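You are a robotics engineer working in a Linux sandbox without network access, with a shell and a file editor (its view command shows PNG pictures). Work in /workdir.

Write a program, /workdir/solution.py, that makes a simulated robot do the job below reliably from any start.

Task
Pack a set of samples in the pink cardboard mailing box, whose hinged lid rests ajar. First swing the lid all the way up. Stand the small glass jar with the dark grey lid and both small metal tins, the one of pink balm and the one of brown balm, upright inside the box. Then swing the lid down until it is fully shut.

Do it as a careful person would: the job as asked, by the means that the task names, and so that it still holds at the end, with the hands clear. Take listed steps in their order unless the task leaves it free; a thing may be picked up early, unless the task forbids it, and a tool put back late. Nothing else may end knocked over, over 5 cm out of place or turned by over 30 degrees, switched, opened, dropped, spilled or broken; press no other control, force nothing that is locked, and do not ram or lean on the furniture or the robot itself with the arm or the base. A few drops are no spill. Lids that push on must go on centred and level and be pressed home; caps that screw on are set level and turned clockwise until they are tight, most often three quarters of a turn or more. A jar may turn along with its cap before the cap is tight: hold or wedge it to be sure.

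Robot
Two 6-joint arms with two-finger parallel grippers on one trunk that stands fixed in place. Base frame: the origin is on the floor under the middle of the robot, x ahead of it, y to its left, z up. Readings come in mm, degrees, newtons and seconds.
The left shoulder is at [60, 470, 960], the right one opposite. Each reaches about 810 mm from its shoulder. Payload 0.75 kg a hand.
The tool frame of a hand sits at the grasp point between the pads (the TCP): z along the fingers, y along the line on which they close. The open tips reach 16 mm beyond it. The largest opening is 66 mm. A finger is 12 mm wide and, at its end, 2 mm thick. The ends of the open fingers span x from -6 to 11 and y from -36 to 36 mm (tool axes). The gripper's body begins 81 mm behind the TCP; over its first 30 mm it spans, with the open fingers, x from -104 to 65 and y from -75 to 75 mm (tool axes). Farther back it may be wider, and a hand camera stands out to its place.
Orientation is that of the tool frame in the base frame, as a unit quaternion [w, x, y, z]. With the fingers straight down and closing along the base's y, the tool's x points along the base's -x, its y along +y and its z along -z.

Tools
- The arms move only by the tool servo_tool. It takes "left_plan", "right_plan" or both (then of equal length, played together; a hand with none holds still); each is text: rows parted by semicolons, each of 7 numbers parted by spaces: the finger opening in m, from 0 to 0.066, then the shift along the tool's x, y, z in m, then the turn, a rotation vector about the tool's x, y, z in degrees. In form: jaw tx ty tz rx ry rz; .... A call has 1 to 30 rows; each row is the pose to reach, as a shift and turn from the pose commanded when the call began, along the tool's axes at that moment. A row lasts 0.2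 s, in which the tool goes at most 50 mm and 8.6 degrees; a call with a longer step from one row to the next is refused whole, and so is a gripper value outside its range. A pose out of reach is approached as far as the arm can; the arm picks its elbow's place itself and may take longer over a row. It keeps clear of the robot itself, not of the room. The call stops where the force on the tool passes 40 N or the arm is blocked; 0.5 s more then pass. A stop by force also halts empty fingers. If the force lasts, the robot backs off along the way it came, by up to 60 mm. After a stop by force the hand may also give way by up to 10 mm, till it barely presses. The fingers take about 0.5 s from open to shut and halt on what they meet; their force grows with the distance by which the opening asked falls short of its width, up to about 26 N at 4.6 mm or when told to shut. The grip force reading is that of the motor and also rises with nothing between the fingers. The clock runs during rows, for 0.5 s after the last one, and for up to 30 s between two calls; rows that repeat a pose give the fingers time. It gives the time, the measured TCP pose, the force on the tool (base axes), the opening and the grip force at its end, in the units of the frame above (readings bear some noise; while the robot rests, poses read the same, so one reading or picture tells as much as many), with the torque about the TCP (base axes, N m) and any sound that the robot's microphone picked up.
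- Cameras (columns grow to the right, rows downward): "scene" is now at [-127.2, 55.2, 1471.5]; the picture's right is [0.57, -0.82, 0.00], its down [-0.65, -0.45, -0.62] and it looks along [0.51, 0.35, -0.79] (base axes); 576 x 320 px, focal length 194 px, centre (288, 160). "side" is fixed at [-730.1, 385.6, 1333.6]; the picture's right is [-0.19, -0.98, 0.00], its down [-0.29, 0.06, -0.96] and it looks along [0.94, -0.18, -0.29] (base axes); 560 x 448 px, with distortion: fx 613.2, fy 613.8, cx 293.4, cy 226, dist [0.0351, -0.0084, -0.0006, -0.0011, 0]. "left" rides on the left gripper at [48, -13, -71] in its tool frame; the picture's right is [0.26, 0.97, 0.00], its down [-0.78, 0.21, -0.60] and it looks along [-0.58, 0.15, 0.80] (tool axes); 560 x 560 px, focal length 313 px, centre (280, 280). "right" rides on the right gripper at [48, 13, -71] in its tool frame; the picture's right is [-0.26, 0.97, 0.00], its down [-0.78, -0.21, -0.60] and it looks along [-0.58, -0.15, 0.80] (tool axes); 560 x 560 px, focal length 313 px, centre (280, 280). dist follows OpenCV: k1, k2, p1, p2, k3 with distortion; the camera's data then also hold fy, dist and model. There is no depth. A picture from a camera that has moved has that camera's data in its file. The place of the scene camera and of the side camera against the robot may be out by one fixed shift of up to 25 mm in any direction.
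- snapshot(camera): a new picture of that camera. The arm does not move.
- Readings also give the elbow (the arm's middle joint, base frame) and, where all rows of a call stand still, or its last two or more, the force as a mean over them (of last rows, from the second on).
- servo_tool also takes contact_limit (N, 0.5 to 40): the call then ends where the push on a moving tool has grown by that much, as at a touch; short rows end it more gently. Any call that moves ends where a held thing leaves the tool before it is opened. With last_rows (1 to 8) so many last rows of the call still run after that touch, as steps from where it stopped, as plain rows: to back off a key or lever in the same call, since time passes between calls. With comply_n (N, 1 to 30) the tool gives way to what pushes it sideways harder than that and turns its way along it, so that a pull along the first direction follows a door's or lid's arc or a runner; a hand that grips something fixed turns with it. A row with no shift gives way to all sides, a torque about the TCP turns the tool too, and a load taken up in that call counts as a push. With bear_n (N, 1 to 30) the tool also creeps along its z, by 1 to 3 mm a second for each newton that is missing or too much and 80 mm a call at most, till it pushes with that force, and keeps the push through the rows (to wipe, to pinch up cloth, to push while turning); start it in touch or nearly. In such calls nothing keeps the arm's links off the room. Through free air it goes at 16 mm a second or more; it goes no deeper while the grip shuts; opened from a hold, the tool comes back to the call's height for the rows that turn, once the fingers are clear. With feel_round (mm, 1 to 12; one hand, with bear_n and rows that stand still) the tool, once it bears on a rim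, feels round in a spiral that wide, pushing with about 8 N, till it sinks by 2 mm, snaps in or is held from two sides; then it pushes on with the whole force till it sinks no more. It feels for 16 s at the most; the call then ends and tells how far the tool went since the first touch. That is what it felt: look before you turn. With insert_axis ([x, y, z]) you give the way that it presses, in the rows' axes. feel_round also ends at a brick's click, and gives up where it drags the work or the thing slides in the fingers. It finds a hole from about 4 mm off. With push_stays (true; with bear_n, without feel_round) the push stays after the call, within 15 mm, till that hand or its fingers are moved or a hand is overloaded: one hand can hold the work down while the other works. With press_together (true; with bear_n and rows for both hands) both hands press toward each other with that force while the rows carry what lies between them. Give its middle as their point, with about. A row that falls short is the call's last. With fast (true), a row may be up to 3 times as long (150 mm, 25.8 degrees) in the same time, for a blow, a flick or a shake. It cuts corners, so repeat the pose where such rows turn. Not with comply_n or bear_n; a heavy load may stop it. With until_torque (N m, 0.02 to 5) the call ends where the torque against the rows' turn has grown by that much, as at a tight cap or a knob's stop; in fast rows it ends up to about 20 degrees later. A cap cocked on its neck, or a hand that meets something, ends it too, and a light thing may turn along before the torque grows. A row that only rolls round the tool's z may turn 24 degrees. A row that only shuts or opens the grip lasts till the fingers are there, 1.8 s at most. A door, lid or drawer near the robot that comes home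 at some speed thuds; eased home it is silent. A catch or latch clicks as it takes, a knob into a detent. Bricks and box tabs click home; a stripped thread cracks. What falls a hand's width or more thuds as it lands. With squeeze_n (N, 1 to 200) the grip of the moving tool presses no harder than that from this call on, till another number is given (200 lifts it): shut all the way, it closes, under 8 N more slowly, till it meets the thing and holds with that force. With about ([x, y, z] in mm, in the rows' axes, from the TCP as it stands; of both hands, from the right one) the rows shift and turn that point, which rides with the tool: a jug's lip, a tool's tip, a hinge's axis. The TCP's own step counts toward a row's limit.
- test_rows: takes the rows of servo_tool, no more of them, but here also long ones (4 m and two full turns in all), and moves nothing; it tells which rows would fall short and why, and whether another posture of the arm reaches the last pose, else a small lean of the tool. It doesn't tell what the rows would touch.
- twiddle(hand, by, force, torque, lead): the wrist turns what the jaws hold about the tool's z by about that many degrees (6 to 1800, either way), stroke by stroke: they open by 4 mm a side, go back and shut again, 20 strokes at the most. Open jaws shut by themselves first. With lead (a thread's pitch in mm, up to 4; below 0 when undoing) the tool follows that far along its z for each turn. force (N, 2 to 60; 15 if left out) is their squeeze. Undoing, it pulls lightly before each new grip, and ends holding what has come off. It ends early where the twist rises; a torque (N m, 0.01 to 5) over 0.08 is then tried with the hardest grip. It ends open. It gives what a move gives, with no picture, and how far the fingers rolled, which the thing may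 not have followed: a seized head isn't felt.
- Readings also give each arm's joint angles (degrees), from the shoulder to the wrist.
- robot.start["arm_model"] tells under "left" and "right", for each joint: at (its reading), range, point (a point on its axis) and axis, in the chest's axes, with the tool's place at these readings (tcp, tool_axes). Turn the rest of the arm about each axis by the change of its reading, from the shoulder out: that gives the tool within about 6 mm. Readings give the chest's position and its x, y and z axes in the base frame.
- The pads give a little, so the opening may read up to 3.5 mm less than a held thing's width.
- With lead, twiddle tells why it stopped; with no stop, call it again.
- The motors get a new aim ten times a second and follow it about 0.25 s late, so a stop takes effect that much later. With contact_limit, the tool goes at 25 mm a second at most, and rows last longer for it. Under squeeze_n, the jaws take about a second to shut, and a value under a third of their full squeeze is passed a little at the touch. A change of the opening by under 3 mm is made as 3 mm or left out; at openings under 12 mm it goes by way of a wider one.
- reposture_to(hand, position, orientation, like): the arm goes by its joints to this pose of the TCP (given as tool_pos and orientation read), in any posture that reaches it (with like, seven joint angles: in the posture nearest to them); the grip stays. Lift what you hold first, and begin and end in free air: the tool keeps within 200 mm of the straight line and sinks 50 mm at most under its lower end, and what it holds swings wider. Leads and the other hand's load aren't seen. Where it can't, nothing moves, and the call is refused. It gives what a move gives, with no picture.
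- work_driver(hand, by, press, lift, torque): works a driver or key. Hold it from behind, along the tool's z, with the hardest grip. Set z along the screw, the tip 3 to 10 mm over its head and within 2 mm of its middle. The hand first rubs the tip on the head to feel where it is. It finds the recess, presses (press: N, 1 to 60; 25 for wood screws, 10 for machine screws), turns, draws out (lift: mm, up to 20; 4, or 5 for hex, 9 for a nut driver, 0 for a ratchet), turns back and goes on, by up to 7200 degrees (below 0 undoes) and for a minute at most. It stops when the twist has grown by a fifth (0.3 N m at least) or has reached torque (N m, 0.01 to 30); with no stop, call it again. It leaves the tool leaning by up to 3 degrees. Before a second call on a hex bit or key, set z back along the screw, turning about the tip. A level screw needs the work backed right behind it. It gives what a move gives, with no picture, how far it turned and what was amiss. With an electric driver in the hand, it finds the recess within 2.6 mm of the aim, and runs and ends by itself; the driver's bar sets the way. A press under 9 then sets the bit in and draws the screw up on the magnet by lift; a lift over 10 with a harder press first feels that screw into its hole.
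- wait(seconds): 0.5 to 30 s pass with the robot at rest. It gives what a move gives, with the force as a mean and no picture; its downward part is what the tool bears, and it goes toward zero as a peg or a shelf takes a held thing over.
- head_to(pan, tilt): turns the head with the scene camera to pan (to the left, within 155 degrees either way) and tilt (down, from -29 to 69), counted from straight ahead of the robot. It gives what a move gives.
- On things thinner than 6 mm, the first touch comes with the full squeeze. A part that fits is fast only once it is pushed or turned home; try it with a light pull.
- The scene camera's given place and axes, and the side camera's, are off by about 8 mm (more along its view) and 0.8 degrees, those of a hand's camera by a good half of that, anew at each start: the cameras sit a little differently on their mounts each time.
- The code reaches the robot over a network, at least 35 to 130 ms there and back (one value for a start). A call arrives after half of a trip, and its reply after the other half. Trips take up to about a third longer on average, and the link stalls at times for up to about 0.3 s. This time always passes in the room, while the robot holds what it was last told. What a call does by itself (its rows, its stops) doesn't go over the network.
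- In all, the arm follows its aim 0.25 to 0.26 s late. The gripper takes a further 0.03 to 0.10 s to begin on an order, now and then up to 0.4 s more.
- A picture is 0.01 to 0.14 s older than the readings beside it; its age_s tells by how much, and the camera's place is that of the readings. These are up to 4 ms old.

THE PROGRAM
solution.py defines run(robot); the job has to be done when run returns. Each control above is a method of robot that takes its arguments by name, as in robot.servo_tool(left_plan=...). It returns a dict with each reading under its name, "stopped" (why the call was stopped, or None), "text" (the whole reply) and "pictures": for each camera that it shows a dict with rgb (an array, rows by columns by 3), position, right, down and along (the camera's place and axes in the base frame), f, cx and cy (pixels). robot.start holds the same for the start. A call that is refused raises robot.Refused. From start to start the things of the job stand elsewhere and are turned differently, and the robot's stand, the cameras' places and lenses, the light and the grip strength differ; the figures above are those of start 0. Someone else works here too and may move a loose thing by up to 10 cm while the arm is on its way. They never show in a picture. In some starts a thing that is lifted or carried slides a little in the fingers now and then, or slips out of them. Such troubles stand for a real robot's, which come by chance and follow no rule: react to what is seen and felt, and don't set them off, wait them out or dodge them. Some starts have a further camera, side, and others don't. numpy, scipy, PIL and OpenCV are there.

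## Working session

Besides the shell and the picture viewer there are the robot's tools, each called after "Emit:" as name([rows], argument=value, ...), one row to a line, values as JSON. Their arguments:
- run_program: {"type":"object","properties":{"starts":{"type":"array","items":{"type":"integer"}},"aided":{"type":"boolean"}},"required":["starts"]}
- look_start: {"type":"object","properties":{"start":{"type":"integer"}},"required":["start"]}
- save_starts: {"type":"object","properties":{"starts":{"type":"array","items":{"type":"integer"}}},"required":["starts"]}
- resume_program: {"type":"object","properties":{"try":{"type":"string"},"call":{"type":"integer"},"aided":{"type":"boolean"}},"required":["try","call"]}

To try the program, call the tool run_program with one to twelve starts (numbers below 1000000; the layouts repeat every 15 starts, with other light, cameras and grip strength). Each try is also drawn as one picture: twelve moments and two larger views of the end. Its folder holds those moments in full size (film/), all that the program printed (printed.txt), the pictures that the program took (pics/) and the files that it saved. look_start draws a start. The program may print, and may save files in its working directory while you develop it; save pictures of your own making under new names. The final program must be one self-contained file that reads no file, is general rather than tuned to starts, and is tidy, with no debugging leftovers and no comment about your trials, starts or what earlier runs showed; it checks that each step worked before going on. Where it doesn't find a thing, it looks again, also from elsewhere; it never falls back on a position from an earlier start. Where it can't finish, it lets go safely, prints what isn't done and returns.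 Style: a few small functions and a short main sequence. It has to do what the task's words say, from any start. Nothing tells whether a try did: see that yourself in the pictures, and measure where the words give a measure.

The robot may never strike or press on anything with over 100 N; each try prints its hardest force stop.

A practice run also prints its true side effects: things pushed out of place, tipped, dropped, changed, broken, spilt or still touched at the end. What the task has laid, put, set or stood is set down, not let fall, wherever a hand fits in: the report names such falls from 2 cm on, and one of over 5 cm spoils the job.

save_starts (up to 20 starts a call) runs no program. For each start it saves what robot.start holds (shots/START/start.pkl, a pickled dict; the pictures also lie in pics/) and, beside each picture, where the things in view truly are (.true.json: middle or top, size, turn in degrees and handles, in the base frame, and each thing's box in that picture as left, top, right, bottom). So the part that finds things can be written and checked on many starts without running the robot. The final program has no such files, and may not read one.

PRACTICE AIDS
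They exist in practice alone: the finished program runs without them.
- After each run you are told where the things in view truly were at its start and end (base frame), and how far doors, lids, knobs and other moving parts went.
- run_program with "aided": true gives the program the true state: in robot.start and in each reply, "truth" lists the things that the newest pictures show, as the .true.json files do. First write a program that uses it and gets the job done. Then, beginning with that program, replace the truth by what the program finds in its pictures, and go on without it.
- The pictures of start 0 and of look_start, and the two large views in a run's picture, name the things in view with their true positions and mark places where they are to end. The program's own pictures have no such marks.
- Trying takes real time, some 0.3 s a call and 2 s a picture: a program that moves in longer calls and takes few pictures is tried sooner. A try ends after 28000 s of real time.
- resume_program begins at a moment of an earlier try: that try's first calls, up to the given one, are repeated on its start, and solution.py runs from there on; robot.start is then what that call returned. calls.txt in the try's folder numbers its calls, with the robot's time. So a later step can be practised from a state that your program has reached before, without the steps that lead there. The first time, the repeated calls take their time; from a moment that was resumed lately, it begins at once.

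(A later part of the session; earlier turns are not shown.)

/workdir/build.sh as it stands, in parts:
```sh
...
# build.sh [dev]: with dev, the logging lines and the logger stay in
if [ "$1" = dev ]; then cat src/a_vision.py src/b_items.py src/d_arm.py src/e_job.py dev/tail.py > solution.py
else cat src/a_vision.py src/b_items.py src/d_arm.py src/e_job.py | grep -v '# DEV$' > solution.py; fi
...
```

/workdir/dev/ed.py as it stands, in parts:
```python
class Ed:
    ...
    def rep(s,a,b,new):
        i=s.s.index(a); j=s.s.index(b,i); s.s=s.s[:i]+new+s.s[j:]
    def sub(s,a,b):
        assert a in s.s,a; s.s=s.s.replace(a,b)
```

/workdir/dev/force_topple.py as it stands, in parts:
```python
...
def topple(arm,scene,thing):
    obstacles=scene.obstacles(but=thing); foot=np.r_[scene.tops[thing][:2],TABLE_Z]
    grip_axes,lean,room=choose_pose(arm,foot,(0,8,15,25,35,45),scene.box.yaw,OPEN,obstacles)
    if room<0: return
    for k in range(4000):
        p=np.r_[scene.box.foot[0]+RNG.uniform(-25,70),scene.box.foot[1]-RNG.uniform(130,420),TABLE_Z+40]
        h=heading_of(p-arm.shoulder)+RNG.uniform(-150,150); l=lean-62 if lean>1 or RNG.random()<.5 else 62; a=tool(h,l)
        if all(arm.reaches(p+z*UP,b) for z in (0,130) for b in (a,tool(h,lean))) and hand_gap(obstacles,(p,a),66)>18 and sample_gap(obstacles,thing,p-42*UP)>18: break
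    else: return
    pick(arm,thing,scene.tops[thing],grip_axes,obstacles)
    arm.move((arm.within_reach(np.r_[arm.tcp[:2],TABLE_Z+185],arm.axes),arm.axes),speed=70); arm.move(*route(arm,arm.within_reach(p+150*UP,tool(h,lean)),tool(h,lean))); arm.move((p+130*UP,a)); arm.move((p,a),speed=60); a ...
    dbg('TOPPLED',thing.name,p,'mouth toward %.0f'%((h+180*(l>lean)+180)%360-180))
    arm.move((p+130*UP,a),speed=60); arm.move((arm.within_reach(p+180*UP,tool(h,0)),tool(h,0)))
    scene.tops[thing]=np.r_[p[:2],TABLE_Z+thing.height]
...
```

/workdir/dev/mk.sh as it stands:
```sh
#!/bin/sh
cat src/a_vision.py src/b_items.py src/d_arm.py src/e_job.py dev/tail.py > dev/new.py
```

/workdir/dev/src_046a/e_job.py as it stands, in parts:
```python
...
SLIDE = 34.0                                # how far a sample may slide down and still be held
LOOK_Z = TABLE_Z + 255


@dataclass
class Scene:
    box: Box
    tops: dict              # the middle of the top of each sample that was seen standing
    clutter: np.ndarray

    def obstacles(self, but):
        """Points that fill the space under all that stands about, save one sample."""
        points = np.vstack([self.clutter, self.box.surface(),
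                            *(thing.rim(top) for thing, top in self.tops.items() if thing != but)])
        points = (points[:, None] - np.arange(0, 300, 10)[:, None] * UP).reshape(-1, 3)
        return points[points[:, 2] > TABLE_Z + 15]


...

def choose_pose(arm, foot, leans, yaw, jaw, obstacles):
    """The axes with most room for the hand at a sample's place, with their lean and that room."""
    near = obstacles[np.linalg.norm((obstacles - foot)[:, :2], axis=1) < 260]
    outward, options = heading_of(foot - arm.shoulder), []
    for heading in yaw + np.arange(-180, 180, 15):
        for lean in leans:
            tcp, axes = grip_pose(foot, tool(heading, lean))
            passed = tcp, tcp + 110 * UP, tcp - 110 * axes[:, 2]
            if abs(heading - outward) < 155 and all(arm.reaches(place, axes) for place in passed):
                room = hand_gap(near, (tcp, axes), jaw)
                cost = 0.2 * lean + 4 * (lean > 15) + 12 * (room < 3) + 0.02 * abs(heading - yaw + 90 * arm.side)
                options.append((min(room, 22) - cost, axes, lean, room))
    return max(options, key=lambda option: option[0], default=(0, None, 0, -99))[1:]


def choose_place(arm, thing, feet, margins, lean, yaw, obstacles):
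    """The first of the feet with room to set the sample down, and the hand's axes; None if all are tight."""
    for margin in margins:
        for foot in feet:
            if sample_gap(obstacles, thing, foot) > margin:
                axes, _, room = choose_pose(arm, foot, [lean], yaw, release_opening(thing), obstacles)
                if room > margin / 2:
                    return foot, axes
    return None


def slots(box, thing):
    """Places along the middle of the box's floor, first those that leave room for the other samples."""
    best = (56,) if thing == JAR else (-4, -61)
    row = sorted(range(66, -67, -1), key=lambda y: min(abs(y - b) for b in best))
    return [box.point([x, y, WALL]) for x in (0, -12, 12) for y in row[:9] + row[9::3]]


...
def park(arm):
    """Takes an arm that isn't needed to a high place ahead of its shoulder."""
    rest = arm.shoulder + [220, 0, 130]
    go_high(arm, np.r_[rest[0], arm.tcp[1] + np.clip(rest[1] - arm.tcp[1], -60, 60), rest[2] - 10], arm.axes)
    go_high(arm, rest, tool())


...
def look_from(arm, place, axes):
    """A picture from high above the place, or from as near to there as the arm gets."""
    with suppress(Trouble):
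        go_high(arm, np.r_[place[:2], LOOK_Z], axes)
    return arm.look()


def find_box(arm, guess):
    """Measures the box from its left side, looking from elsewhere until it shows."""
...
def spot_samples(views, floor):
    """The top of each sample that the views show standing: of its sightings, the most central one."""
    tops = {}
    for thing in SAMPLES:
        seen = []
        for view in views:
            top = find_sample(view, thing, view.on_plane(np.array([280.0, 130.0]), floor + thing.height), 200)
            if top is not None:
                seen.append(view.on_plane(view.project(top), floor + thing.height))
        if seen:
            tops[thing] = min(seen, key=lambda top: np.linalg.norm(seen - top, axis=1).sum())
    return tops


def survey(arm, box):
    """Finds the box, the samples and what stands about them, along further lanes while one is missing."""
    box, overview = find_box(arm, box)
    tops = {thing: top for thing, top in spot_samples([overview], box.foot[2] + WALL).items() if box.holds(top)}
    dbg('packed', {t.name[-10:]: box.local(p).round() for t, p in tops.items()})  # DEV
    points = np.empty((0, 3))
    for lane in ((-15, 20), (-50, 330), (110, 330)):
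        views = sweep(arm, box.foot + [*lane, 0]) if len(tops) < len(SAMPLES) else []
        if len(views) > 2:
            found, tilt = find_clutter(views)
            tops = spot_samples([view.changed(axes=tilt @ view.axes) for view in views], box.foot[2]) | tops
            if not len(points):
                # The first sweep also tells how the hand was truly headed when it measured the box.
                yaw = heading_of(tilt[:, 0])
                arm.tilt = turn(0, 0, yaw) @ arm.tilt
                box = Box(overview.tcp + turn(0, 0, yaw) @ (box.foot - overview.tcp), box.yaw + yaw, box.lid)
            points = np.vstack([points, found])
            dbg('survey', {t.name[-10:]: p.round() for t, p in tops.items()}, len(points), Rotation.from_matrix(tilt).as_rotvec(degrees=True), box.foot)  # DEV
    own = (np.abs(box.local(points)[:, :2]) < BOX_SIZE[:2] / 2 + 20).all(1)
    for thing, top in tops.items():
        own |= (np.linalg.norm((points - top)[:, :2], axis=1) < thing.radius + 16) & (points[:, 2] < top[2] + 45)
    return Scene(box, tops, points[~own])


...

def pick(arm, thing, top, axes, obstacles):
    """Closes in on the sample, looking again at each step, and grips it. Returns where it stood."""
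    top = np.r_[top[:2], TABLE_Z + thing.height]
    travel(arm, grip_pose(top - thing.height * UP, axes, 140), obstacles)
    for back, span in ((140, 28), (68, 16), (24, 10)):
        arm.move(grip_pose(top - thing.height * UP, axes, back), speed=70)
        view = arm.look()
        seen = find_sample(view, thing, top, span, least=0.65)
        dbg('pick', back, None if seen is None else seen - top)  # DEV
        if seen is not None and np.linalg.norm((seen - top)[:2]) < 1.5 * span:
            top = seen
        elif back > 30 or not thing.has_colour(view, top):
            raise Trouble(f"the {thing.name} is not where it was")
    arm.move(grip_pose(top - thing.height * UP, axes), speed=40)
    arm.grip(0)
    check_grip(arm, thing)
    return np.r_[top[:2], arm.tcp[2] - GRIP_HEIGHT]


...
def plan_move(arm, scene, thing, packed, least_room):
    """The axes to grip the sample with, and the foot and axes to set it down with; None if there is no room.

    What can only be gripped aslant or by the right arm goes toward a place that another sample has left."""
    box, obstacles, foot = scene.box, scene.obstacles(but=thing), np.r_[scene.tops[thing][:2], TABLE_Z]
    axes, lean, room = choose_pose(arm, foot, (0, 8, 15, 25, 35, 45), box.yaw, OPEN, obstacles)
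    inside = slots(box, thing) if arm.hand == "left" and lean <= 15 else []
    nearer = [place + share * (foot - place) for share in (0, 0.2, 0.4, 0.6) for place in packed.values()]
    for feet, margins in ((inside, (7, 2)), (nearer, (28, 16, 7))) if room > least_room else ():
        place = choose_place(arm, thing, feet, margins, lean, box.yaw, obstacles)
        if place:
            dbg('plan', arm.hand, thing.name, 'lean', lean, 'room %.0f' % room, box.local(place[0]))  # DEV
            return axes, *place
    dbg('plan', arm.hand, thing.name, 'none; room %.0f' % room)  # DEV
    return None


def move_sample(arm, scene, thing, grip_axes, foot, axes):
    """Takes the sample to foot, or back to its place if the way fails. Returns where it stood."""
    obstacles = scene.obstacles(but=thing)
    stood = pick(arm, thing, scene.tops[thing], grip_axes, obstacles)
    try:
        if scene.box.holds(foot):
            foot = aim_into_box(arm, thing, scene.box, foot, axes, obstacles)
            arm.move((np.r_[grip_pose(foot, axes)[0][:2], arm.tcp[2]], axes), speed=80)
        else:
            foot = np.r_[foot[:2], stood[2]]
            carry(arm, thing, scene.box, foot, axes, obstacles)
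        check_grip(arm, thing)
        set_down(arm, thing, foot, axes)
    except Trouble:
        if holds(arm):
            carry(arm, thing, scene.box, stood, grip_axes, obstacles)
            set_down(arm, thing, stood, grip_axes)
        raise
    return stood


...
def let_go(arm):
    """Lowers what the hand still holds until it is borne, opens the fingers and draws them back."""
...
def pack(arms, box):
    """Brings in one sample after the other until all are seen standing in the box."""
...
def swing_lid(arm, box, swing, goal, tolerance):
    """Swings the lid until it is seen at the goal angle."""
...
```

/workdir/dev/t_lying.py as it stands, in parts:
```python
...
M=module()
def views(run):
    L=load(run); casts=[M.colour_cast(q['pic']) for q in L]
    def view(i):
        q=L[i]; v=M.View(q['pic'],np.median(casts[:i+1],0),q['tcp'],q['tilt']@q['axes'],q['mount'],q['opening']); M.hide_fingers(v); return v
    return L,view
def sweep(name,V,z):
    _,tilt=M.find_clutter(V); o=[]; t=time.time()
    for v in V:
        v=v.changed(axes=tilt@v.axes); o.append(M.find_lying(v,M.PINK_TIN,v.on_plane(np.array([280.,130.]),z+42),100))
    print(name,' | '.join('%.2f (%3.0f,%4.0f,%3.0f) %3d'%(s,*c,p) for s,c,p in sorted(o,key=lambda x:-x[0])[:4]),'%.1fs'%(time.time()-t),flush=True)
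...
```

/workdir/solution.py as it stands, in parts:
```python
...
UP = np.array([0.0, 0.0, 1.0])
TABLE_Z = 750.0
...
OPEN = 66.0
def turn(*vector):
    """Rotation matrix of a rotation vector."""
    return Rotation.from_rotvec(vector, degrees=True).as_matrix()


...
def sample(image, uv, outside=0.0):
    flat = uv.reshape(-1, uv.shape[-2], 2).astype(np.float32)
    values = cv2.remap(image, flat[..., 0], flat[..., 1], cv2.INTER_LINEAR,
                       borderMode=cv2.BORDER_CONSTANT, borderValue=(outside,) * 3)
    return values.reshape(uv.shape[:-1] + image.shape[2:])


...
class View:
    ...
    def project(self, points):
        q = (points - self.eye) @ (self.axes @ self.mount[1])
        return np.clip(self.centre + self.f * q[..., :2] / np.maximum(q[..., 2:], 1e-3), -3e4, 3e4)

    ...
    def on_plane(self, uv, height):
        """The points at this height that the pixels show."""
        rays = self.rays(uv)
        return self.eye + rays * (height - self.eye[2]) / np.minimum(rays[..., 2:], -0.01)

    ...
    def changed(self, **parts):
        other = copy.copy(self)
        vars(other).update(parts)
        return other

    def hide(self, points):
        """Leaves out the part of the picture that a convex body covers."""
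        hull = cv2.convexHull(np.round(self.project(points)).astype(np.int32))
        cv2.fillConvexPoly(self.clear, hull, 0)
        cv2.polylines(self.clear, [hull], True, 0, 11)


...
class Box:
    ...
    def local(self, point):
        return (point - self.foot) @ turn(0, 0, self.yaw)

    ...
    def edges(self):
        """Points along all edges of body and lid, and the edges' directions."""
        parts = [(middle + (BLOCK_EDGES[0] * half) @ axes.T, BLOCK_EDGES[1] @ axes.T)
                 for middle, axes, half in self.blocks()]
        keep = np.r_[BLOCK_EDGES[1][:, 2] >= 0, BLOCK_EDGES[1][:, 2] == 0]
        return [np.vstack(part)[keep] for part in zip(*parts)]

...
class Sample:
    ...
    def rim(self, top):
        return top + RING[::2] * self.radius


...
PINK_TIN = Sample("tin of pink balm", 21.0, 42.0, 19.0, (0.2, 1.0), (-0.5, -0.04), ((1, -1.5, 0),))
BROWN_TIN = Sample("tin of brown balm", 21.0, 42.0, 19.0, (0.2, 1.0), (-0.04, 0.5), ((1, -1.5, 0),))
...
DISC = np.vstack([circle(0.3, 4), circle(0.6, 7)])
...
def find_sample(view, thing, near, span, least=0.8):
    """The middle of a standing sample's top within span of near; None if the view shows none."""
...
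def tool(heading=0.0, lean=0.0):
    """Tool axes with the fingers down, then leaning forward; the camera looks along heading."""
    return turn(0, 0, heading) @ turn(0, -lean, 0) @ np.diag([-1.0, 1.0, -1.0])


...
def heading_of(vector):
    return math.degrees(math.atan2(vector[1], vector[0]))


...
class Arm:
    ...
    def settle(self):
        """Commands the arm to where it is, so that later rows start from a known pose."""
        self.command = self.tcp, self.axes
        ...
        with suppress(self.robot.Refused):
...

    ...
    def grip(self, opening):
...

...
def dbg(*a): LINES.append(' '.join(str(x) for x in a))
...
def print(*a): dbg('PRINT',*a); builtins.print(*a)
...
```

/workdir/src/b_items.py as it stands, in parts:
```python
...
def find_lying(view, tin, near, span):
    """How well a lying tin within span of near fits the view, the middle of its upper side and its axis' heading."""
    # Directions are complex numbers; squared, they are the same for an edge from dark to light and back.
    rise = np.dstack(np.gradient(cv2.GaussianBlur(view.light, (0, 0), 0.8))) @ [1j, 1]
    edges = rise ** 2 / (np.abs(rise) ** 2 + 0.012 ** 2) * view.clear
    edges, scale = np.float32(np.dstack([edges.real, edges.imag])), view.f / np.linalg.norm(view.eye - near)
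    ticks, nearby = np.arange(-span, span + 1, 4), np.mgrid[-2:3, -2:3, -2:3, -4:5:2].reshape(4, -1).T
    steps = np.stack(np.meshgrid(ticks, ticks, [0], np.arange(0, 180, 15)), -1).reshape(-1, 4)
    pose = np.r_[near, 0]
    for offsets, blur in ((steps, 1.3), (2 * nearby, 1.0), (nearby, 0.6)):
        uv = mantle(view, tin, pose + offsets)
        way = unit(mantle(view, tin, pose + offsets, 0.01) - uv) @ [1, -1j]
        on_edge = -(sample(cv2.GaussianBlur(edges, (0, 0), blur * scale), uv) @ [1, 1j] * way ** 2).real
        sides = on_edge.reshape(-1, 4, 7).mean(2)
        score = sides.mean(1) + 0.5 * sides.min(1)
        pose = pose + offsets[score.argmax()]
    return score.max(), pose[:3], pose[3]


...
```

View /workdir/runs/045_start349/film.png

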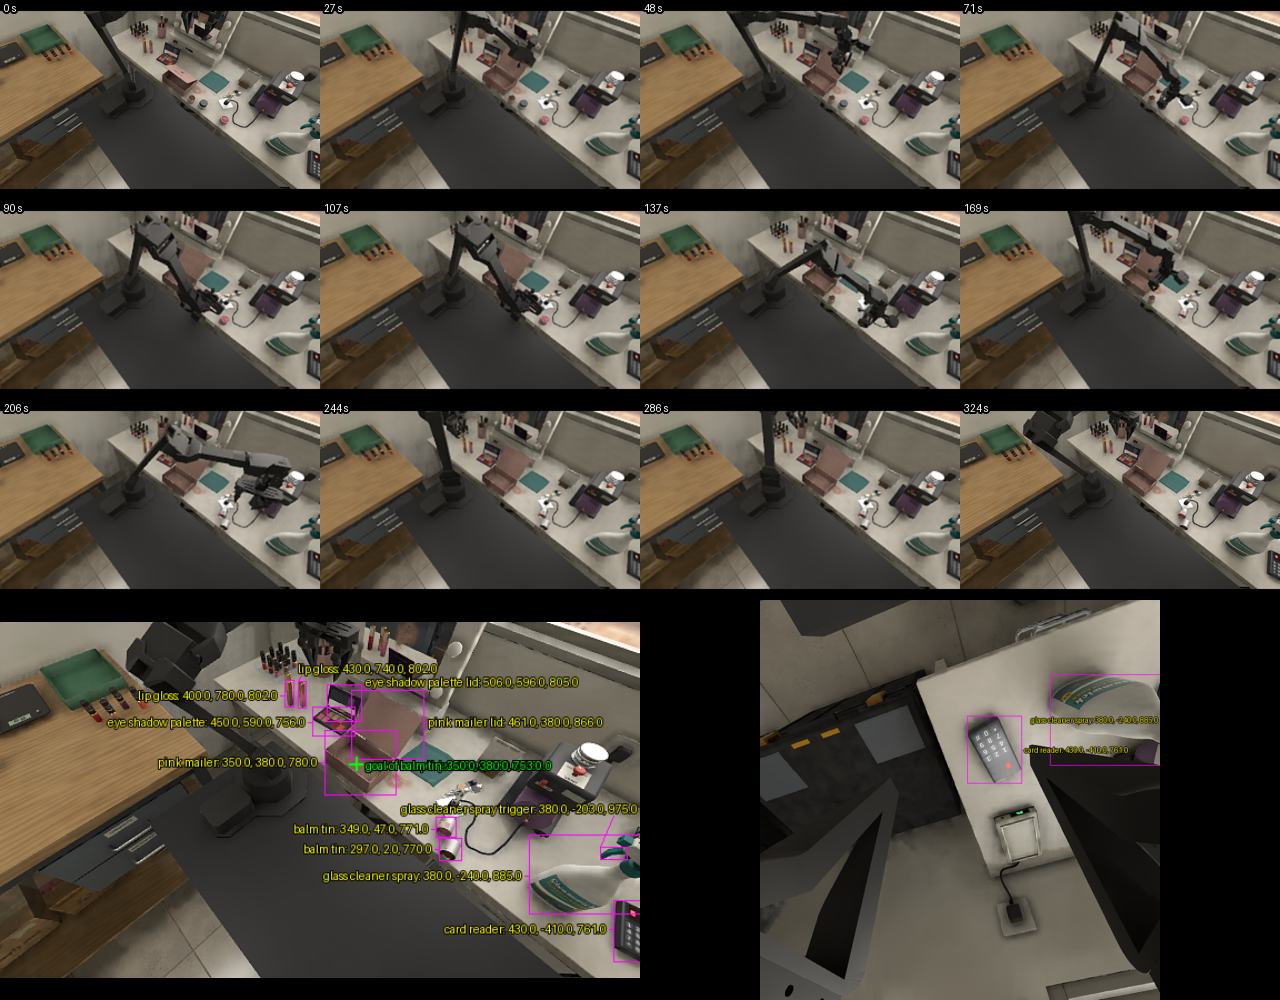

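```bash
cd /workdir && python - <<'EOF'
import sys; sys.path.insert(0,'dev')
from ed import Ed
with Ed('src/e_job.py') as e:
    e.sub('''    tops: dict              # the middle of the top of each sample that was seen standing
    clutter: np.ndarray
''','''    tops: dict              # the middle of the upper side of each sample that was seen
    mouths: dict            # the heading that a toppled tin's mouth faces
    clutter: np.ndarray
''')
    e.sub('def choose_pose(arm, foot, leans, yaw, jaw, obstacles):','def choose_pose(arm, foot, leans, yaw, jaw, obstacles, turns=range(-180, 180, 15)):')
    e.sub('for heading in yaw + np.arange(-180, 180, 15):','for heading in yaw + np.array(turns):')
    e.sub('''def choose_place(arm,''','''def choose_righting(arm, foot, mouth, obstacles):
    """The axes to grip a toppled tin with, the lean that then stands it up, and the room for that grip.

    Where that grip is not to be had, the tin is only laid elsewhere, turned another way."""
    axes, lean, room = choose_pose(arm, foot, (0, -15, -30, -40), mouth, OPEN, obstacles, (-360, 0, 360))
    if room > 0:
        return axes, min(90 + lean, 55), room
    return choose_pose(arm, foot, (0, 15, 30), mouth, OPEN, obstacles, (-360, -180, 0, 180, 360))


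def choose_place(arm,''')
    e.sub('''            top = find_sample(view, thing, view.on_plane(np.array([280.0, 130.0]), floor + thing.height), 200)
''','''            top = find_sample(view, thing, view.on_plane(AHEAD, floor + thing.height), 200)
''')
    e.sub('''LOOK_Z = TABLE_Z + 255
''','''LOOK_Z = TABLE_Z + 255
AHEAD = np.array([280.0, 130.0])            # the middle of what a hand's picture shows beyond the fingers
''')
    e.sub('''def survey(arm, box):''','''def spot_toppled(arm, views, box, tops, tin):
    """The middle of the upper side of a tin that lies toppled, and the heading that its mouth faces; or None."""
    for view in views:
        view.hide(box.edges()[0])
        for thing, top in tops.items():
            view.hide(np.vstack([thing.rim(top), thing.rim(top - thing.height * UP)]))
    sightings = [find_lying(view, tin, view.on_plane(AHEAD, box.foot[2] + tin.height), 100) for view in views]
    quality, top, axis = max(sightings, key=lambda sighting: sighting[0])
    heading = axis + 180 * round((heading_of(top - arm.shoulder) - axis) / 180)
    dbg('toppled? q%.2f' % quality, top, heading)  # DEV
    if quality < 0.8:
        return None
    view = look_from(arm, top + turn(0, 0, heading) @ [-150, 0, 0], tool(heading, 15))
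    quality, top, axis = find_lying(view, tin, top, 28)
    off = (axis - heading + 90) % 180 - 90
    near_end = top + (DISC @ turn(0, 90, 0) * tin.face - [tin.height / 2, 0, tin.radius]) @ turn(0, 0, -heading)
    shows_balm = np.median(sample(view.red, view.project(near_end))) > 0.15
    dbg('toppled q%.2f' % quality, top, off, sample(view.red, view.project(near_end)) * 10, sample(view.light, view.project(near_end)))  # DEV
    return (top, heading + off + 180 * shows_balm) if quality > 0.7 and abs(off) < 25 else None


def survey(arm, box):''')
    e.sub('''    points = np.empty((0, 3))
''','''    points, levelled, mouths = np.empty((0, 3)), [], {}
''')
    e.sub('''            tops = spot_samples([view.changed(axes=tilt @ view.axes) for view in views], box.foot[2]) | tops
''','''            levelled += [view.changed(axes=tilt @ view.axes) for view in views]
            tops = spot_samples(levelled[-len(views):], box.foot[2]) | tops
''')
    e.sub('''    own = (np.abs(box.local(points)''','''    for tin in (PINK_TIN, BROWN_TIN):
        toppled = tin not in tops and levelled and spot_toppled(arm, levelled, box, tops, tin)
        if toppled:
            tops[tin], mouths[tin] = toppled
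    own = (np.abs(box.local(points)''')
    e.sub('return Scene(box, tops, points[~own])','return Scene(box, tops, mouths, points[~own])')
    e.sub('def pick(arm, thing, top, axes, obstacles):','def pick(arm, thing, top, axes, obstacles, lying):')
    e.sub('''        seen = find_sample(view, thing, top, span, least=0.65)
''','''        if lying:
            quality, seen, _ = find_lying(view, thing, top, span)
            dbg('lying q%.2f' % quality, seen, _)  # DEV
            seen = seen if quality > 0.6 else None
        else:
            seen = find_sample(view, thing, top, span, least=0.65)
''')
    e.sub('''    axes, lean, room = choose_pose(arm, foot, (0, 8, 15, 25, 35, 45), box.yaw, OPEN, obstacles)
    inside = slots(box, thing) if arm.hand == "left" and lean <= 15 else []
    nearer = [place + share * (foot - place) for share in (0, 0.2, 0.4, 0.6) for place in packed.values()]
''','''    nearer = [place + share * (foot - place) for share in (0, 0.2, 0.4, 0.6) for place in packed.values()]
    if thing in scene.mouths:
        axes, lean, room = choose_righting(arm, foot, scene.mouths[thing], obstacles)
        inside, nearer = [], nearer + [foot]
    else:
        axes, lean, room = choose_pose(arm, foot, (0, 8, 15, 25, 35, 45), box.yaw, OPEN, obstacles)
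        inside = slots(box, thing) if arm.hand == "left" and lean <= 15 else []
''')
    e.sub('What can only be gripped aslant or by the right arm goes toward a place that another sample has left.','What lies toppled or can only be gripped aslant or by the right arm goes toward a place that another has left.')
    e.sub('stood = pick(arm, thing, scene.tops[thing], grip_axes, obstacles)','stood = pick(arm, thing, scene.tops[thing], grip_axes, obstacles, thing in scene.mouths)')
EOF
sed -i 's/pick(arm,thing,scene.tops\[thing\],grip_axes,obstacles)/pick(arm,thing,scene.tops[thing],grip_axes,obstacles,False)/' dev/force_topple.py
cat > dev/resume_pack.py <<'EOF'

# dev only: goes on with the packing from a resumed moment (lid open)
def _run(robot):
    left, right = Arm(robot, "left"), Arm(robot, "right")
    try:
        right.settle(); left.settle()
        for k in range(4): look_from(left, left.tcp + [0, -10, 0], tool(-80 + 8 * k, 20))
        box, _ = find_box(left, Box(np.array(BOX_AT, float), 0.0, 130.0))
        box = pack((left, right), box)
        swing_lid(left, box, shut_lid, 0.0, 1.5); print("Done")
    except Trouble as trouble:
        print("Not done", trouble); let_go(left); park(left)
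EOF
cat > dev/rp.sh <<'EOF'
#!/bin/sh
# rp.sh X Y: dev build that resumes at the packing, box near X,Y
./build.sh dev; cat dev/resume_pack.py >> solution.py; echo "BOX_AT=[$1,$2,750]" >> solution.py; python -m py_compile solution.py
EOF
chmod +x dev/rp.sh; dev/rp.sh 400 330; python -m pyflakes solution.py 2>/dev/null | head
```

```text
1179 solution.py
```

Emit:
resume_program(try="040_start338", call=174, aided=true)

```text
start 338: the program crashed; ended at 231 s after 0 calls; force stops 0; side effects: balm tin tipped; balm tin was dropped, not set down; balm tin was let fall 2 cm into its place; balm tin was let fall 7 cm into its place; picture: runs/046_start338/film.png
truly, at the start (base frame, mm): pink mailer lid middle [403.0, 330.0, 847.0], turned to 29.3 degrees (shut 0.0, open 130.0); sample jar middle [360.0, 110.0, 774.0], turned -90.0 degrees; pink mailer inside top [400.0, 330.0, 753.0], turned -90.0 degrees; balm tin middle [367.0, -54.0, 771.0], turned 166.0 degrees; balm tin middle [442.0, 151.0, 771.0], turned -166.0 degrees; glass cleaner spray trigger middle [430.0, -253.0, 975.0], turned to -0.0 degrees (shut 0.0, open 20.0); glass cleaner spray middle [430.0, -290.0, 885.0], turned -90.0 degrees; card reader middle [480.0, -460.0, 761.0], turned -78.0 degrees; pink mailer middle [400.0, 330.0, 780.0], turned -90.0 degrees; eye shadow palette lid middle [556.0, 546.0, 805.0], turned to 105.0 degrees (shut 0.0, open 125.0); eye shadow palette middle [500.0, 540.0, 756.0], turned -84.0 degrees; airbrush compressor vent valve middle [643.0, -150.0, 939.0], turned to 0.0 degrees (shut 0.0, open 90.0); lid middle [360.0, 110.0, 795.0], turned -90.0 degrees; card reader charger middle [730.0, -450.0, 768.0], turned -90.0 degrees; airbrush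 compressor power switch middle [596.0, -111.0, 898.0], slid to 0.0 (shut 0.0, open 18.0); lip gloss middle [480.0, 690.0, 802.0], turned -90.0 degrees
truly, at the end (base frame, mm): pink mailer lid middle [512.0, 330.0, 866.0], turned to 130.0 degrees (shut 0.0, open 130.0); sample jar middle [402.0, 385.0, 777.0], turned -60.0 degrees; pink mailer inside top [401.0, 330.0, 753.0], turned -90.0 degrees; balm tin middle [368.0, -17.0, 771.0], turned 163.0 degrees; balm tin middle [479.0, 172.0, 771.0], turned 120.0 degrees; lid middle [402.0, 385.0, 798.0], turned -60.0 degrees; pink mailer middle [401.0, 330.0, 780.0], turned -90.0 degrees; eye shadow palette lid middle [556.0, 546.0, 805.0], turned to 105.0 degrees (shut 0.0, open 125.0); eye shadow palette middle [500.0, 540.0, 756.0], turned -84.0 degrees; glass cleaner spray trigger middle [430.0, -253.0, 975.0], turned to -0.0 degrees (shut 0.0, open 20.0); lip gloss middle [480.0, 690.0, 802.0], turned -90.0 degrees; lip gloss middle [450.0, 730.0, 802.0], turned -90.0 degrees; glass cleaner spray middle [430.0, -290.0, 885.0], turned -90.0 degrees; bulb mirror middle [740.0, 470.0, 985.0], turned -90.0 degrees; lip gloss middle [480.0, 770.0, 802.0], turned -90.0 degrees; card reader middle [480.0, -460.0, 761.0], turned -78.0 degrees
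truly, parts that move: pink mailer lid turns from 0 (shut) to 130 (open) degrees: 29.3 at the start, 29.3 to 130 on the way, 130 at the end; glass cleaner spray trigger turns from 0 (shut) to 20 (open) degrees: -0 at the start, -0 to -0 on the way, -0 at the end; eye shadow palette lid turns from 0 (shut) to 125 (open) degrees: 105 at the start, 105 to 105 on the way, 105 at the end; airbrush compressor vent valve turns from 0 (shut) to 90 (open) degrees: 0 at the start, 0 to 0 on the way, 0 at the end; airbrush compressor power switch slides from 0 (shut) to 18 (open) mm: 0 at the start, 0 to 0 on the way, 0 at the end; bulb mirror power switch slides from 0 (shut) to 18 (open) mm: 0 at the start, 0 to 0 on the way, 0 at the end; airbrush air slider slides from 0 (shut) to 18 (open) mm: 0 at the start, 0 to 0 on the way, 0 at the end; mirror table blushers drawer slides from 0 (shut) to 330 (open) mm: 0 at the start, 0 to 0 on the way, 0 at the end
Traceback (most recent call last):
  File "solution.py", line 1177, in run
    try: _run(Spy(robot))
         ~~~~^^^^^^^^^^^^
  File "solution.py", line 1183, in _run
    left, right = Arm(robot, "left"), Arm(robot, "right")
                                      ~~~^^^^^^^^^^^^^^^^
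  File "solution.py", line 501, in __init__
    picture = robot.start["pictures"][hand]
              ~~~~~~~~~~~~~~~~~~~~~~~^^^^^^
KeyError: 'right'
```

```bash
cd /workdir && sed -i 's/^    left, right = Arm(robot, "left"), Arm(robot, "right")/    robot.start = dict(robot.start, pictures={h: robot.snapshot(camera=h)["pictures"][h] for h in ("left", "right")})\n&/' dev/resume_pack.py && dev/rp.sh 400 330
```

```text
1179 solution.py
```

Emit:
resume_program(try="040_start338", call=174, aided=true)

```text
start 338: the program ran to its end; ended at 809 s after 508 calls; force stops 0; side effects: balm tin tipped; balm tin was dropped, not set down; balm tin was let fall 7 cm into its place; picture: runs/047_start338/film.png
truly, at the start (base frame, mm): pink mailer lid middle [403.0, 330.0, 847.0], turned to 29.3 degrees (shut 0.0, open 130.0); sample jar middle [360.0, 110.0, 774.0], turned -90.0 degrees; pink mailer inside top [400.0, 330.0, 753.0], turned -90.0 degrees; balm tin middle [367.0, -54.0, 771.0], turned 166.0 degrees; balm tin middle [442.0, 151.0, 771.0], turned -166.0 degrees; glass cleaner spray trigger middle [430.0, -253.0, 975.0], turned to -0.0 degrees (shut 0.0, open 20.0); glass cleaner spray middle [430.0, -290.0, 885.0], turned -90.0 degrees; card reader middle [480.0, -460.0, 761.0], turned -78.0 degrees; pink mailer middle [400.0, 330.0, 780.0], turned -90.0 degrees; eye shadow palette lid middle [556.0, 546.0, 805.0], turned to 105.0 degrees (shut 0.0, open 125.0); eye shadow palette middle [500.0, 540.0, 756.0], turned -84.0 degrees; airbrush compressor vent valve middle [643.0, -150.0, 939.0], turned to 0.0 degrees (shut 0.0, open 90.0); lid middle [360.0, 110.0, 795.0], turned -90.0 degrees; card reader charger middle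 [730.0, -450.0, 768.0], turned -90.0 degrees; airbrush compressor power switch middle [596.0, -111.0, 898.0], slid to 0.0 (shut 0.0, open 18.0); lip gloss middle [480.0, 690.0, 802.0], turned -90.0 degrees
truly, at the end (base frame, mm): pink mailer lid middle [521.0, 331.0, 866.0], turned to 130.0 degrees (shut 0.0, open 130.0); sample jar middle [410.0, 385.0, 777.0], turned -60.0 degrees; pink mailer inside top [410.0, 330.0, 753.0], turned -90.0 degrees; balm tin middle [410.0, 329.0, 774.0], turned 138.0 degrees; balm tin middle [479.0, 172.0, 771.0], turned 120.0 degrees; glass cleaner spray trigger middle [430.0, -253.0, 975.0], turned to -0.0 degrees (shut 0.0, open 20.0); lid middle [410.0, 385.0, 798.0], turned -60.0 degrees; glass cleaner spray middle [430.0, -290.0, 885.0], turned -90.0 degrees; pink mailer middle [410.0, 330.0, 780.0], turned -90.0 degrees; card reader middle [480.0, -460.0, 761.0], turned -78.0 degrees; eye shadow palette lid middle [556.0, 546.0, 805.0], turned to 105.0 degrees (shut 0.0, open 125.0); eye shadow palette middle [500.0, 540.0, 756.0], turned -84.0 degrees; lip gloss middle [480.0, 690.0, 802.0], turned -90.0 degrees; lip gloss middle [450.0, 730.0, 802.0], turned -90.0 degrees
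truly, parts that move: pink mailer lid turns from 0 (shut) to 130 (open) degrees: 29.3 at the start, 29.3 to 130 on the way, 130 at the end; glass cleaner spray trigger turns from 0 (shut) to 20 (open) degrees: -0 at the start, -0 to -0 on the way, -0 at the end; eye shadow palette lid turns from 0 (shut) to 125 (open) degrees: 105 at the start, 105 to 105 on the way, 105 at the end; airbrush compressor vent valve turns from 0 (shut) to 90 (open) degrees: 0 at the start, 0 to 0 on the way, 0 at the end; airbrush compressor power switch slides from 0 (shut) to 18 (open) mm: 0 at the start, 0 to 0 on the way, 0 at the end; airbrush air slider slides from 0 (shut) to 18 (open) mm: 0 at the start, 0 to 0 on the way, 0 at the end; bulb mirror power switch slides from 0 (shut) to 18 (open) mm: 0 at the start, 0 to 0 on the way, 0 at the end; mirror table blushers drawer slides from 0 (shut) to 330 (open) mm: 0 at the start, 0 to 0 on the way, 0 at the end
Trying again: the tin of brown balm is not where it was
Trying again: the tin of brown balm is not where it was
Trying again: the tin of brown balm is not where it was
Not done not set upright in the box: tin of brown balm
```

```bash
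cd /workdir && grep -E -B1 '^toppled q|^lying' runs/047_start338/dbg.txt | grep -vE '^--' | sed -E 's/ +/ /g' | cut -c1-200 | head -24; grep -E '^plan|^pick|^toppled\?' runs/047_start338/dbg.txt | cut -c1-120 | head -40
```

```text
 #103 look 48
toppled q0.85 [489.3 548.7 792. ] -7.0 [2.2 2.3 2.8 3.9 2.2 2.6 2.5 2.1 3.7 3.8 3.9] [4.4 5.1 4.4 4.3 4.4 5. 5.1 4.9 4.3 4.3 4.2]
 #216 look 95
toppled q0.87 [499.3 528.8 788.3] -5.0 [5.2 3.3 6.8 9.7 4.2 3.9 3.9 2.1 9. 9.8 9.9] [4.2 4.2 4.2 4. 4.2 4.2 4.2 4.4 4.1 4. 3.9]
 #219 look 96
lying q0.75 [511.3 528.8 794. ] 13.0
 #221 look 97
lying q0.59 [511.3 543.8 793. ] 79.0
 #311 look 139
toppled q0.89 [492.2 552.4 791. ] -5.0 [2.1 2.5 2.5 3.9 2.1 2.5 2.6 2.3 3.9 3.7 3.9] [4.5 5.1 4.4 4.3 4.6 5.1 5.1 5. 4.3 4.3 4.3]
 #314 look 140
lying q0.81 [509.2 553.4 792. ] 11.0
 #316 look 141
lying q0.52 [511.2 553.4 787. ] 11.0
 #408 look 184
toppled q0.78 [494.7 551. 784.1] -7.0 [2. 2.4 2.6 3.9 2. 2.6 2.5 2. 3.6 3.7 3.8] [4.4 5. 4.4 4.2 4.5 5. 5. 4.8 4.3 4.3 4.2]
 #411 look 185
lying q0.92 [465.7 571. 793. ] 8.0
 #413 look 186
lying q0.69 [461.7 574. 799. ] 86.0
 #415 look 187
lying q0.51 [476.7 572. 797. ] 6.0
 #503 look 228
toppled q0.82 [483.3 529.1 792.6] 87.0 [3.2 3.5 3.1 9.1 2.9 3.9 3.8 1.1 4. 8.7 9.2] [4.5 4.3 4.6 4.1 4.4 4.3 4.3 4.7 4.6 4.2 4.1]
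toppled? q1.13 [474.3 532.7 791. ] 9.0
plan left tin of pink balm lean 15 room 13 [ 0. -4.  3.]
pick 140 [-3.8 -4.4  2. ]
pick 68 [-1.1  3.2  0.3]
pick 24 [-0.7  1.3 -0.2]
toppled? q1.17 [475.3 529.8 786.3] 11.0
plan left tin of brown balm lean 0 room 20 [ -23.1 -243.7    5.6]
pick 140 [12.  0.  2.]
pick 68 None
toppled? q1.10 [476.2 532.4 787. ] 9.0
plan left tin of brown balm lean 0 room 25 [ -25.1 -238.4    4.9]
pick 140 [17.  1.  0.]
pick 68 None
toppled? q1.15 [474.7 527.  783.1] 9.0
plan left tin of brown balm lean 0 room 24 [ -20.3 -238.3    4.8]
pick 140 [-29.  20.   1.]
pick 68 [-4.  3.  6.]
pick 24 None
toppled? q1.16 [475.3 529.1 786.6] 9.0
```

```bash
cd /workdir && python - <<'EOF'
import sys; sys.path.insert(0,'dev')
from ed import Ed
with Ed('src/e_job.py') as e:
    e.rep('def spot_toppled(','def survey(arm, box):','''def spot_toppled(arm, views, box, tin):
    """The middle of the upper side of a tin that lies toppled, and the heading that its mouth faces; or None."""
    for view in views:
        view.hide(box.edges()[0])
    sightings = [find_lying(view, tin, view.on_plane(AHEAD, box.foot[2] + tin.height), 100) for view in views]
    quality, top, axis = max(sightings, key=lambda sighting: sighting[0])
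    heading = axis + 180 * round((heading_of(top - arm.shoulder) - axis) / 180)
    dbg('toppled? q%.2f' % quality, top, heading)  # DEV
    if quality < 0.8:
        return None
    view = look_from(arm, top + turn(0, 0, heading) @ [-150, 0, 0], tool(heading, 15))
    quality, top, axis = find_lying(view, tin, top, 28)
    off = (axis - heading + 90) % 180 - 90
    near_end = top + (DISC @ turn(0, 90, 0) * tin.face - [tin.height / 2, 0, tin.radius]) @ turn(0, 0, -heading)
    shows_balm = np.median(sample(view.red, view.project(near_end))) > 0.15
    dbg('toppled q%.2f' % quality, top, off, sample(view.red, view.project(near_end)) * 10, sample(view.light, view.project(near_end)))  # DEV
    return (top, heading + off + 180 * shows_balm) if quality > 0.7 and abs(off) < 25 else None


''')
    e.sub('''    points, levelled, mouths = np.empty((0, 3)), [], {}
''','''    points, first_views, mouths = np.empty((0, 3)), [], {}
''')
    e.sub('''            levelled += [view.changed(axes=tilt @ view.axes) for view in views]
            tops = spot_samples(levelled[-len(views):], box.foot[2]) | tops
            if not len(points):
                # The first sweep also tells how the hand was truly headed when it measured the box.
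                yaw = heading_of(tilt[:, 0])
''','''            views = [view.changed(axes=tilt @ view.axes) for view in views]
            tops = spot_samples(views, box.foot[2]) | tops
            if not first_views:
                # The first sweep also tells how the hand was truly headed when it measured the box.
                first_views, yaw = views, heading_of(tilt[:, 0])
''')
    e.sub('''        toppled = tin not in tops and levelled and spot_toppled(arm, levelled, box, tops, tin)
        if toppled:
            tops[tin], mouths[tin] = toppled
''','''        if first_views and tin not in tops and all(map(box.holds, tops.values())):
            toppled = spot_toppled(arm, first_views, box, tin)
            if toppled:
                tops[tin], mouths[tin] = toppled
''')
with Ed('src/b_items.py') as e:
    e.sub('''        score = sides.mean(1) + 0.5 * sides.min(1)
''','''        colour = np.abs(sample(view.red, (uv + uv.mean(1, keepdims=True)) / 2)).mean(1)
        score = sides.mean(1) + 0.5 * sides.min(1) - 2 * np.maximum(colour - 0.2, 0)
''')
EOF
dev/mk.sh; cat > /tmp/t.py <<'EOF'
import sys; sys.path.insert(0,'dev')
from t_lying import *
for run,a,b,z in (('045_start345',21,30,752),('045_start349',28,38,746)):
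    L,view=views(run); sweep(run,[view(i) for i in range(a,b)],z)
L,view=views('047_start338')
for i,p in ((48,[489,548,792]),(95,[499,528,790]),(185,[465,571,793])): print(M.find_lying(view(i),M.PINK_TIN,np.array(p,float),28))
for a in (6,):
    sweep('338',[view(i) for i in range(a,a+10)],746)
EOF
python /tmp/t.py; dev/rp.sh 400 330
```

```text
045_start345 1.12 (353, 144,792)  11 | 1.02 (353, 145,797)  13 | 0.99 (354, 144,799)  11 | 0.98 (353, 142,796)   6 1.7s
045_start349 1.08 (352,  55,787)  17 | 1.07 (352,  56,789)  15 | 1.04 (352,  54,788)  15 | 0.99 (351,  59,792)  15 1.9s
(np.float64(0.8706713320356618), array([493., 550., 787.]), np.float64(2.0))
(np.float64(0.8627953280533999), array([492., 551., 790.]), np.float64(4.0))
(np.float64(0.6683076896415636), array([466., 571., 791.]), np.float64(6.0))
338 1.08 (482, 172,785)  32 | 0.90 (481, 174,785)  32 | 0.85 (481, 169,787)  30 | 0.84 (481, 172,788)  32 1.9s
1179 solution.py
```

Emit:
resume_program(try="040_start338", call=174, aided=true)

```text
start 338: the program ran to its end; ended at 1150 s after 852 calls; force stops 0; side effects: balm tin tipped; picture: runs/048_start338/film.png
truly, at the start (base frame, mm): pink mailer lid middle [403.0, 330.0, 847.0], turned to 29.3 degrees (shut 0.0, open 130.0); sample jar middle [360.0, 110.0, 774.0], turned -90.0 degrees; pink mailer inside top [400.0, 330.0, 753.0], turned -90.0 degrees; balm tin middle [367.0, -54.0, 771.0], turned 166.0 degrees; balm tin middle [442.0, 151.0, 771.0], turned -166.0 degrees; glass cleaner spray trigger middle [430.0, -253.0, 975.0], turned to -0.0 degrees (shut 0.0, open 20.0); glass cleaner spray middle [430.0, -290.0, 885.0], turned -90.0 degrees; card reader middle [480.0, -460.0, 761.0], turned -78.0 degrees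; pink mailer middle [400.0, 330.0, 780.0], turned -90.0 degrees; eye shadow palette lid middle [556.0, 546.0, 805.0], turned to 105.0 degrees (shut 0.0, open 125.0); eye shadow palette middle [500.0, 540.0, 756.0], turned -84.0 degrees; airbrush compressor vent valve middle [643.0, -150.0, 939.0], turned to 0.0 degrees (shut 0.0, open 90.0); lid middle [360.0, 110.0, 795.0], turned -90.0 degrees; card reader charger middle [730.0, -450.0, 768.0], turned -90.0 degrees; airbrush compressor power switch middle [596.0, -111.0, 898.0], slid to 0.0 (shut 0.0, open 18.0); lip gloss middle [480.0, 690.0, 802.0], turned -90.0 degrees
truly, at the end (base frame, mm): pink mailer lid middle [516.0, 329.0, 866.0], turned to 130.0 degrees (shut 0.0, open 130.0); sample jar middle [406.0, 383.0, 777.0], turned -60.0 degrees; pink mailer inside top [405.0, 328.0, 753.0], turned -90.0 degrees; balm tin middle [406.0, 325.0, 774.0], turned 139.0 degrees; balm tin middle [433.0, 76.0, 771.0], turned -175.0 degrees; glass cleaner spray trigger middle [430.0, -253.0, 975.0], turned to -0.0 degrees (shut 0.0, open 20.0); lid middle [406.0, 383.0, 798.0], turned -60.0 degrees; glass cleaner spray middle [430.0, -290.0, 885.0], turned -90.0 degrees; pink mailer middle [405.0, 328.0, 780.0], turned -90.0 degrees; card reader middle [480.0, -460.0, 761.0], turned -78.0 degrees; eye shadow palette lid middle [556.0, 546.0, 805.0], turned to 105.0 degrees (shut 0.0, open 125.0); eye shadow palette middle [500.0, 540.0, 756.0], turned -84.0 degrees; lip gloss middle [480.0, 690.0, 802.0], turned -90.0 degrees; lip gloss middle [450.0, 730.0, 802.0], turned -90.0 degrees
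truly, parts that move: pink mailer lid turns from 0 (shut) to 130 (open) degrees: 29.3 at the start, 29.3 to 130 on the way, 130 at the end; glass cleaner spray trigger turns from 0 (shut) to 20 (open) degrees: -0 at the start, -0 to -0 on the way, -0 at the end; eye shadow palette lid turns from 0 (shut) to 125 (open) degrees: 105 at the start, 105 to 105 on the way, 105 at the end; airbrush compressor vent valve turns from 0 (shut) to 90 (open) degrees: 0 at the start, 0 to 0 on the way, 0 at the end; airbrush compressor power switch slides from 0 (shut) to 18 (open) mm: 0 at the start, 0 to 0 on the way, 0 at the end; airbrush air slider slides from 0 (shut) to 18 (open) mm: 0 at the start, 0 to 0 on the way, 0 at the end; bulb mirror power switch slides from 0 (shut) to 18 (open) mm: 0 at the start, 0 to 0 on the way, 0 at the end; mirror table blushers drawer slides from 0 (shut) to 330 (open) mm: 0 at the start, 0 to 0 on the way, 0 at the end
Trying again: the tin of brown balm is not where it was
Trying again: the tin of brown balm is not where it was
Trying again: the tin of brown balm is not where it was
Trying again: the left arm was stopped: stopped in row 8 (left hand): the held thing left the tool; the commanded pose is now the measured one
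Trying again: the tin of brown balm is not where it was
Trying again: the tin of brown balm is not where it was
Trying again: the tin of brown balm is not where it was
Trying again: the tin of brown balm is not where it was
Not done not set upright in the box: tin of brown balm
```

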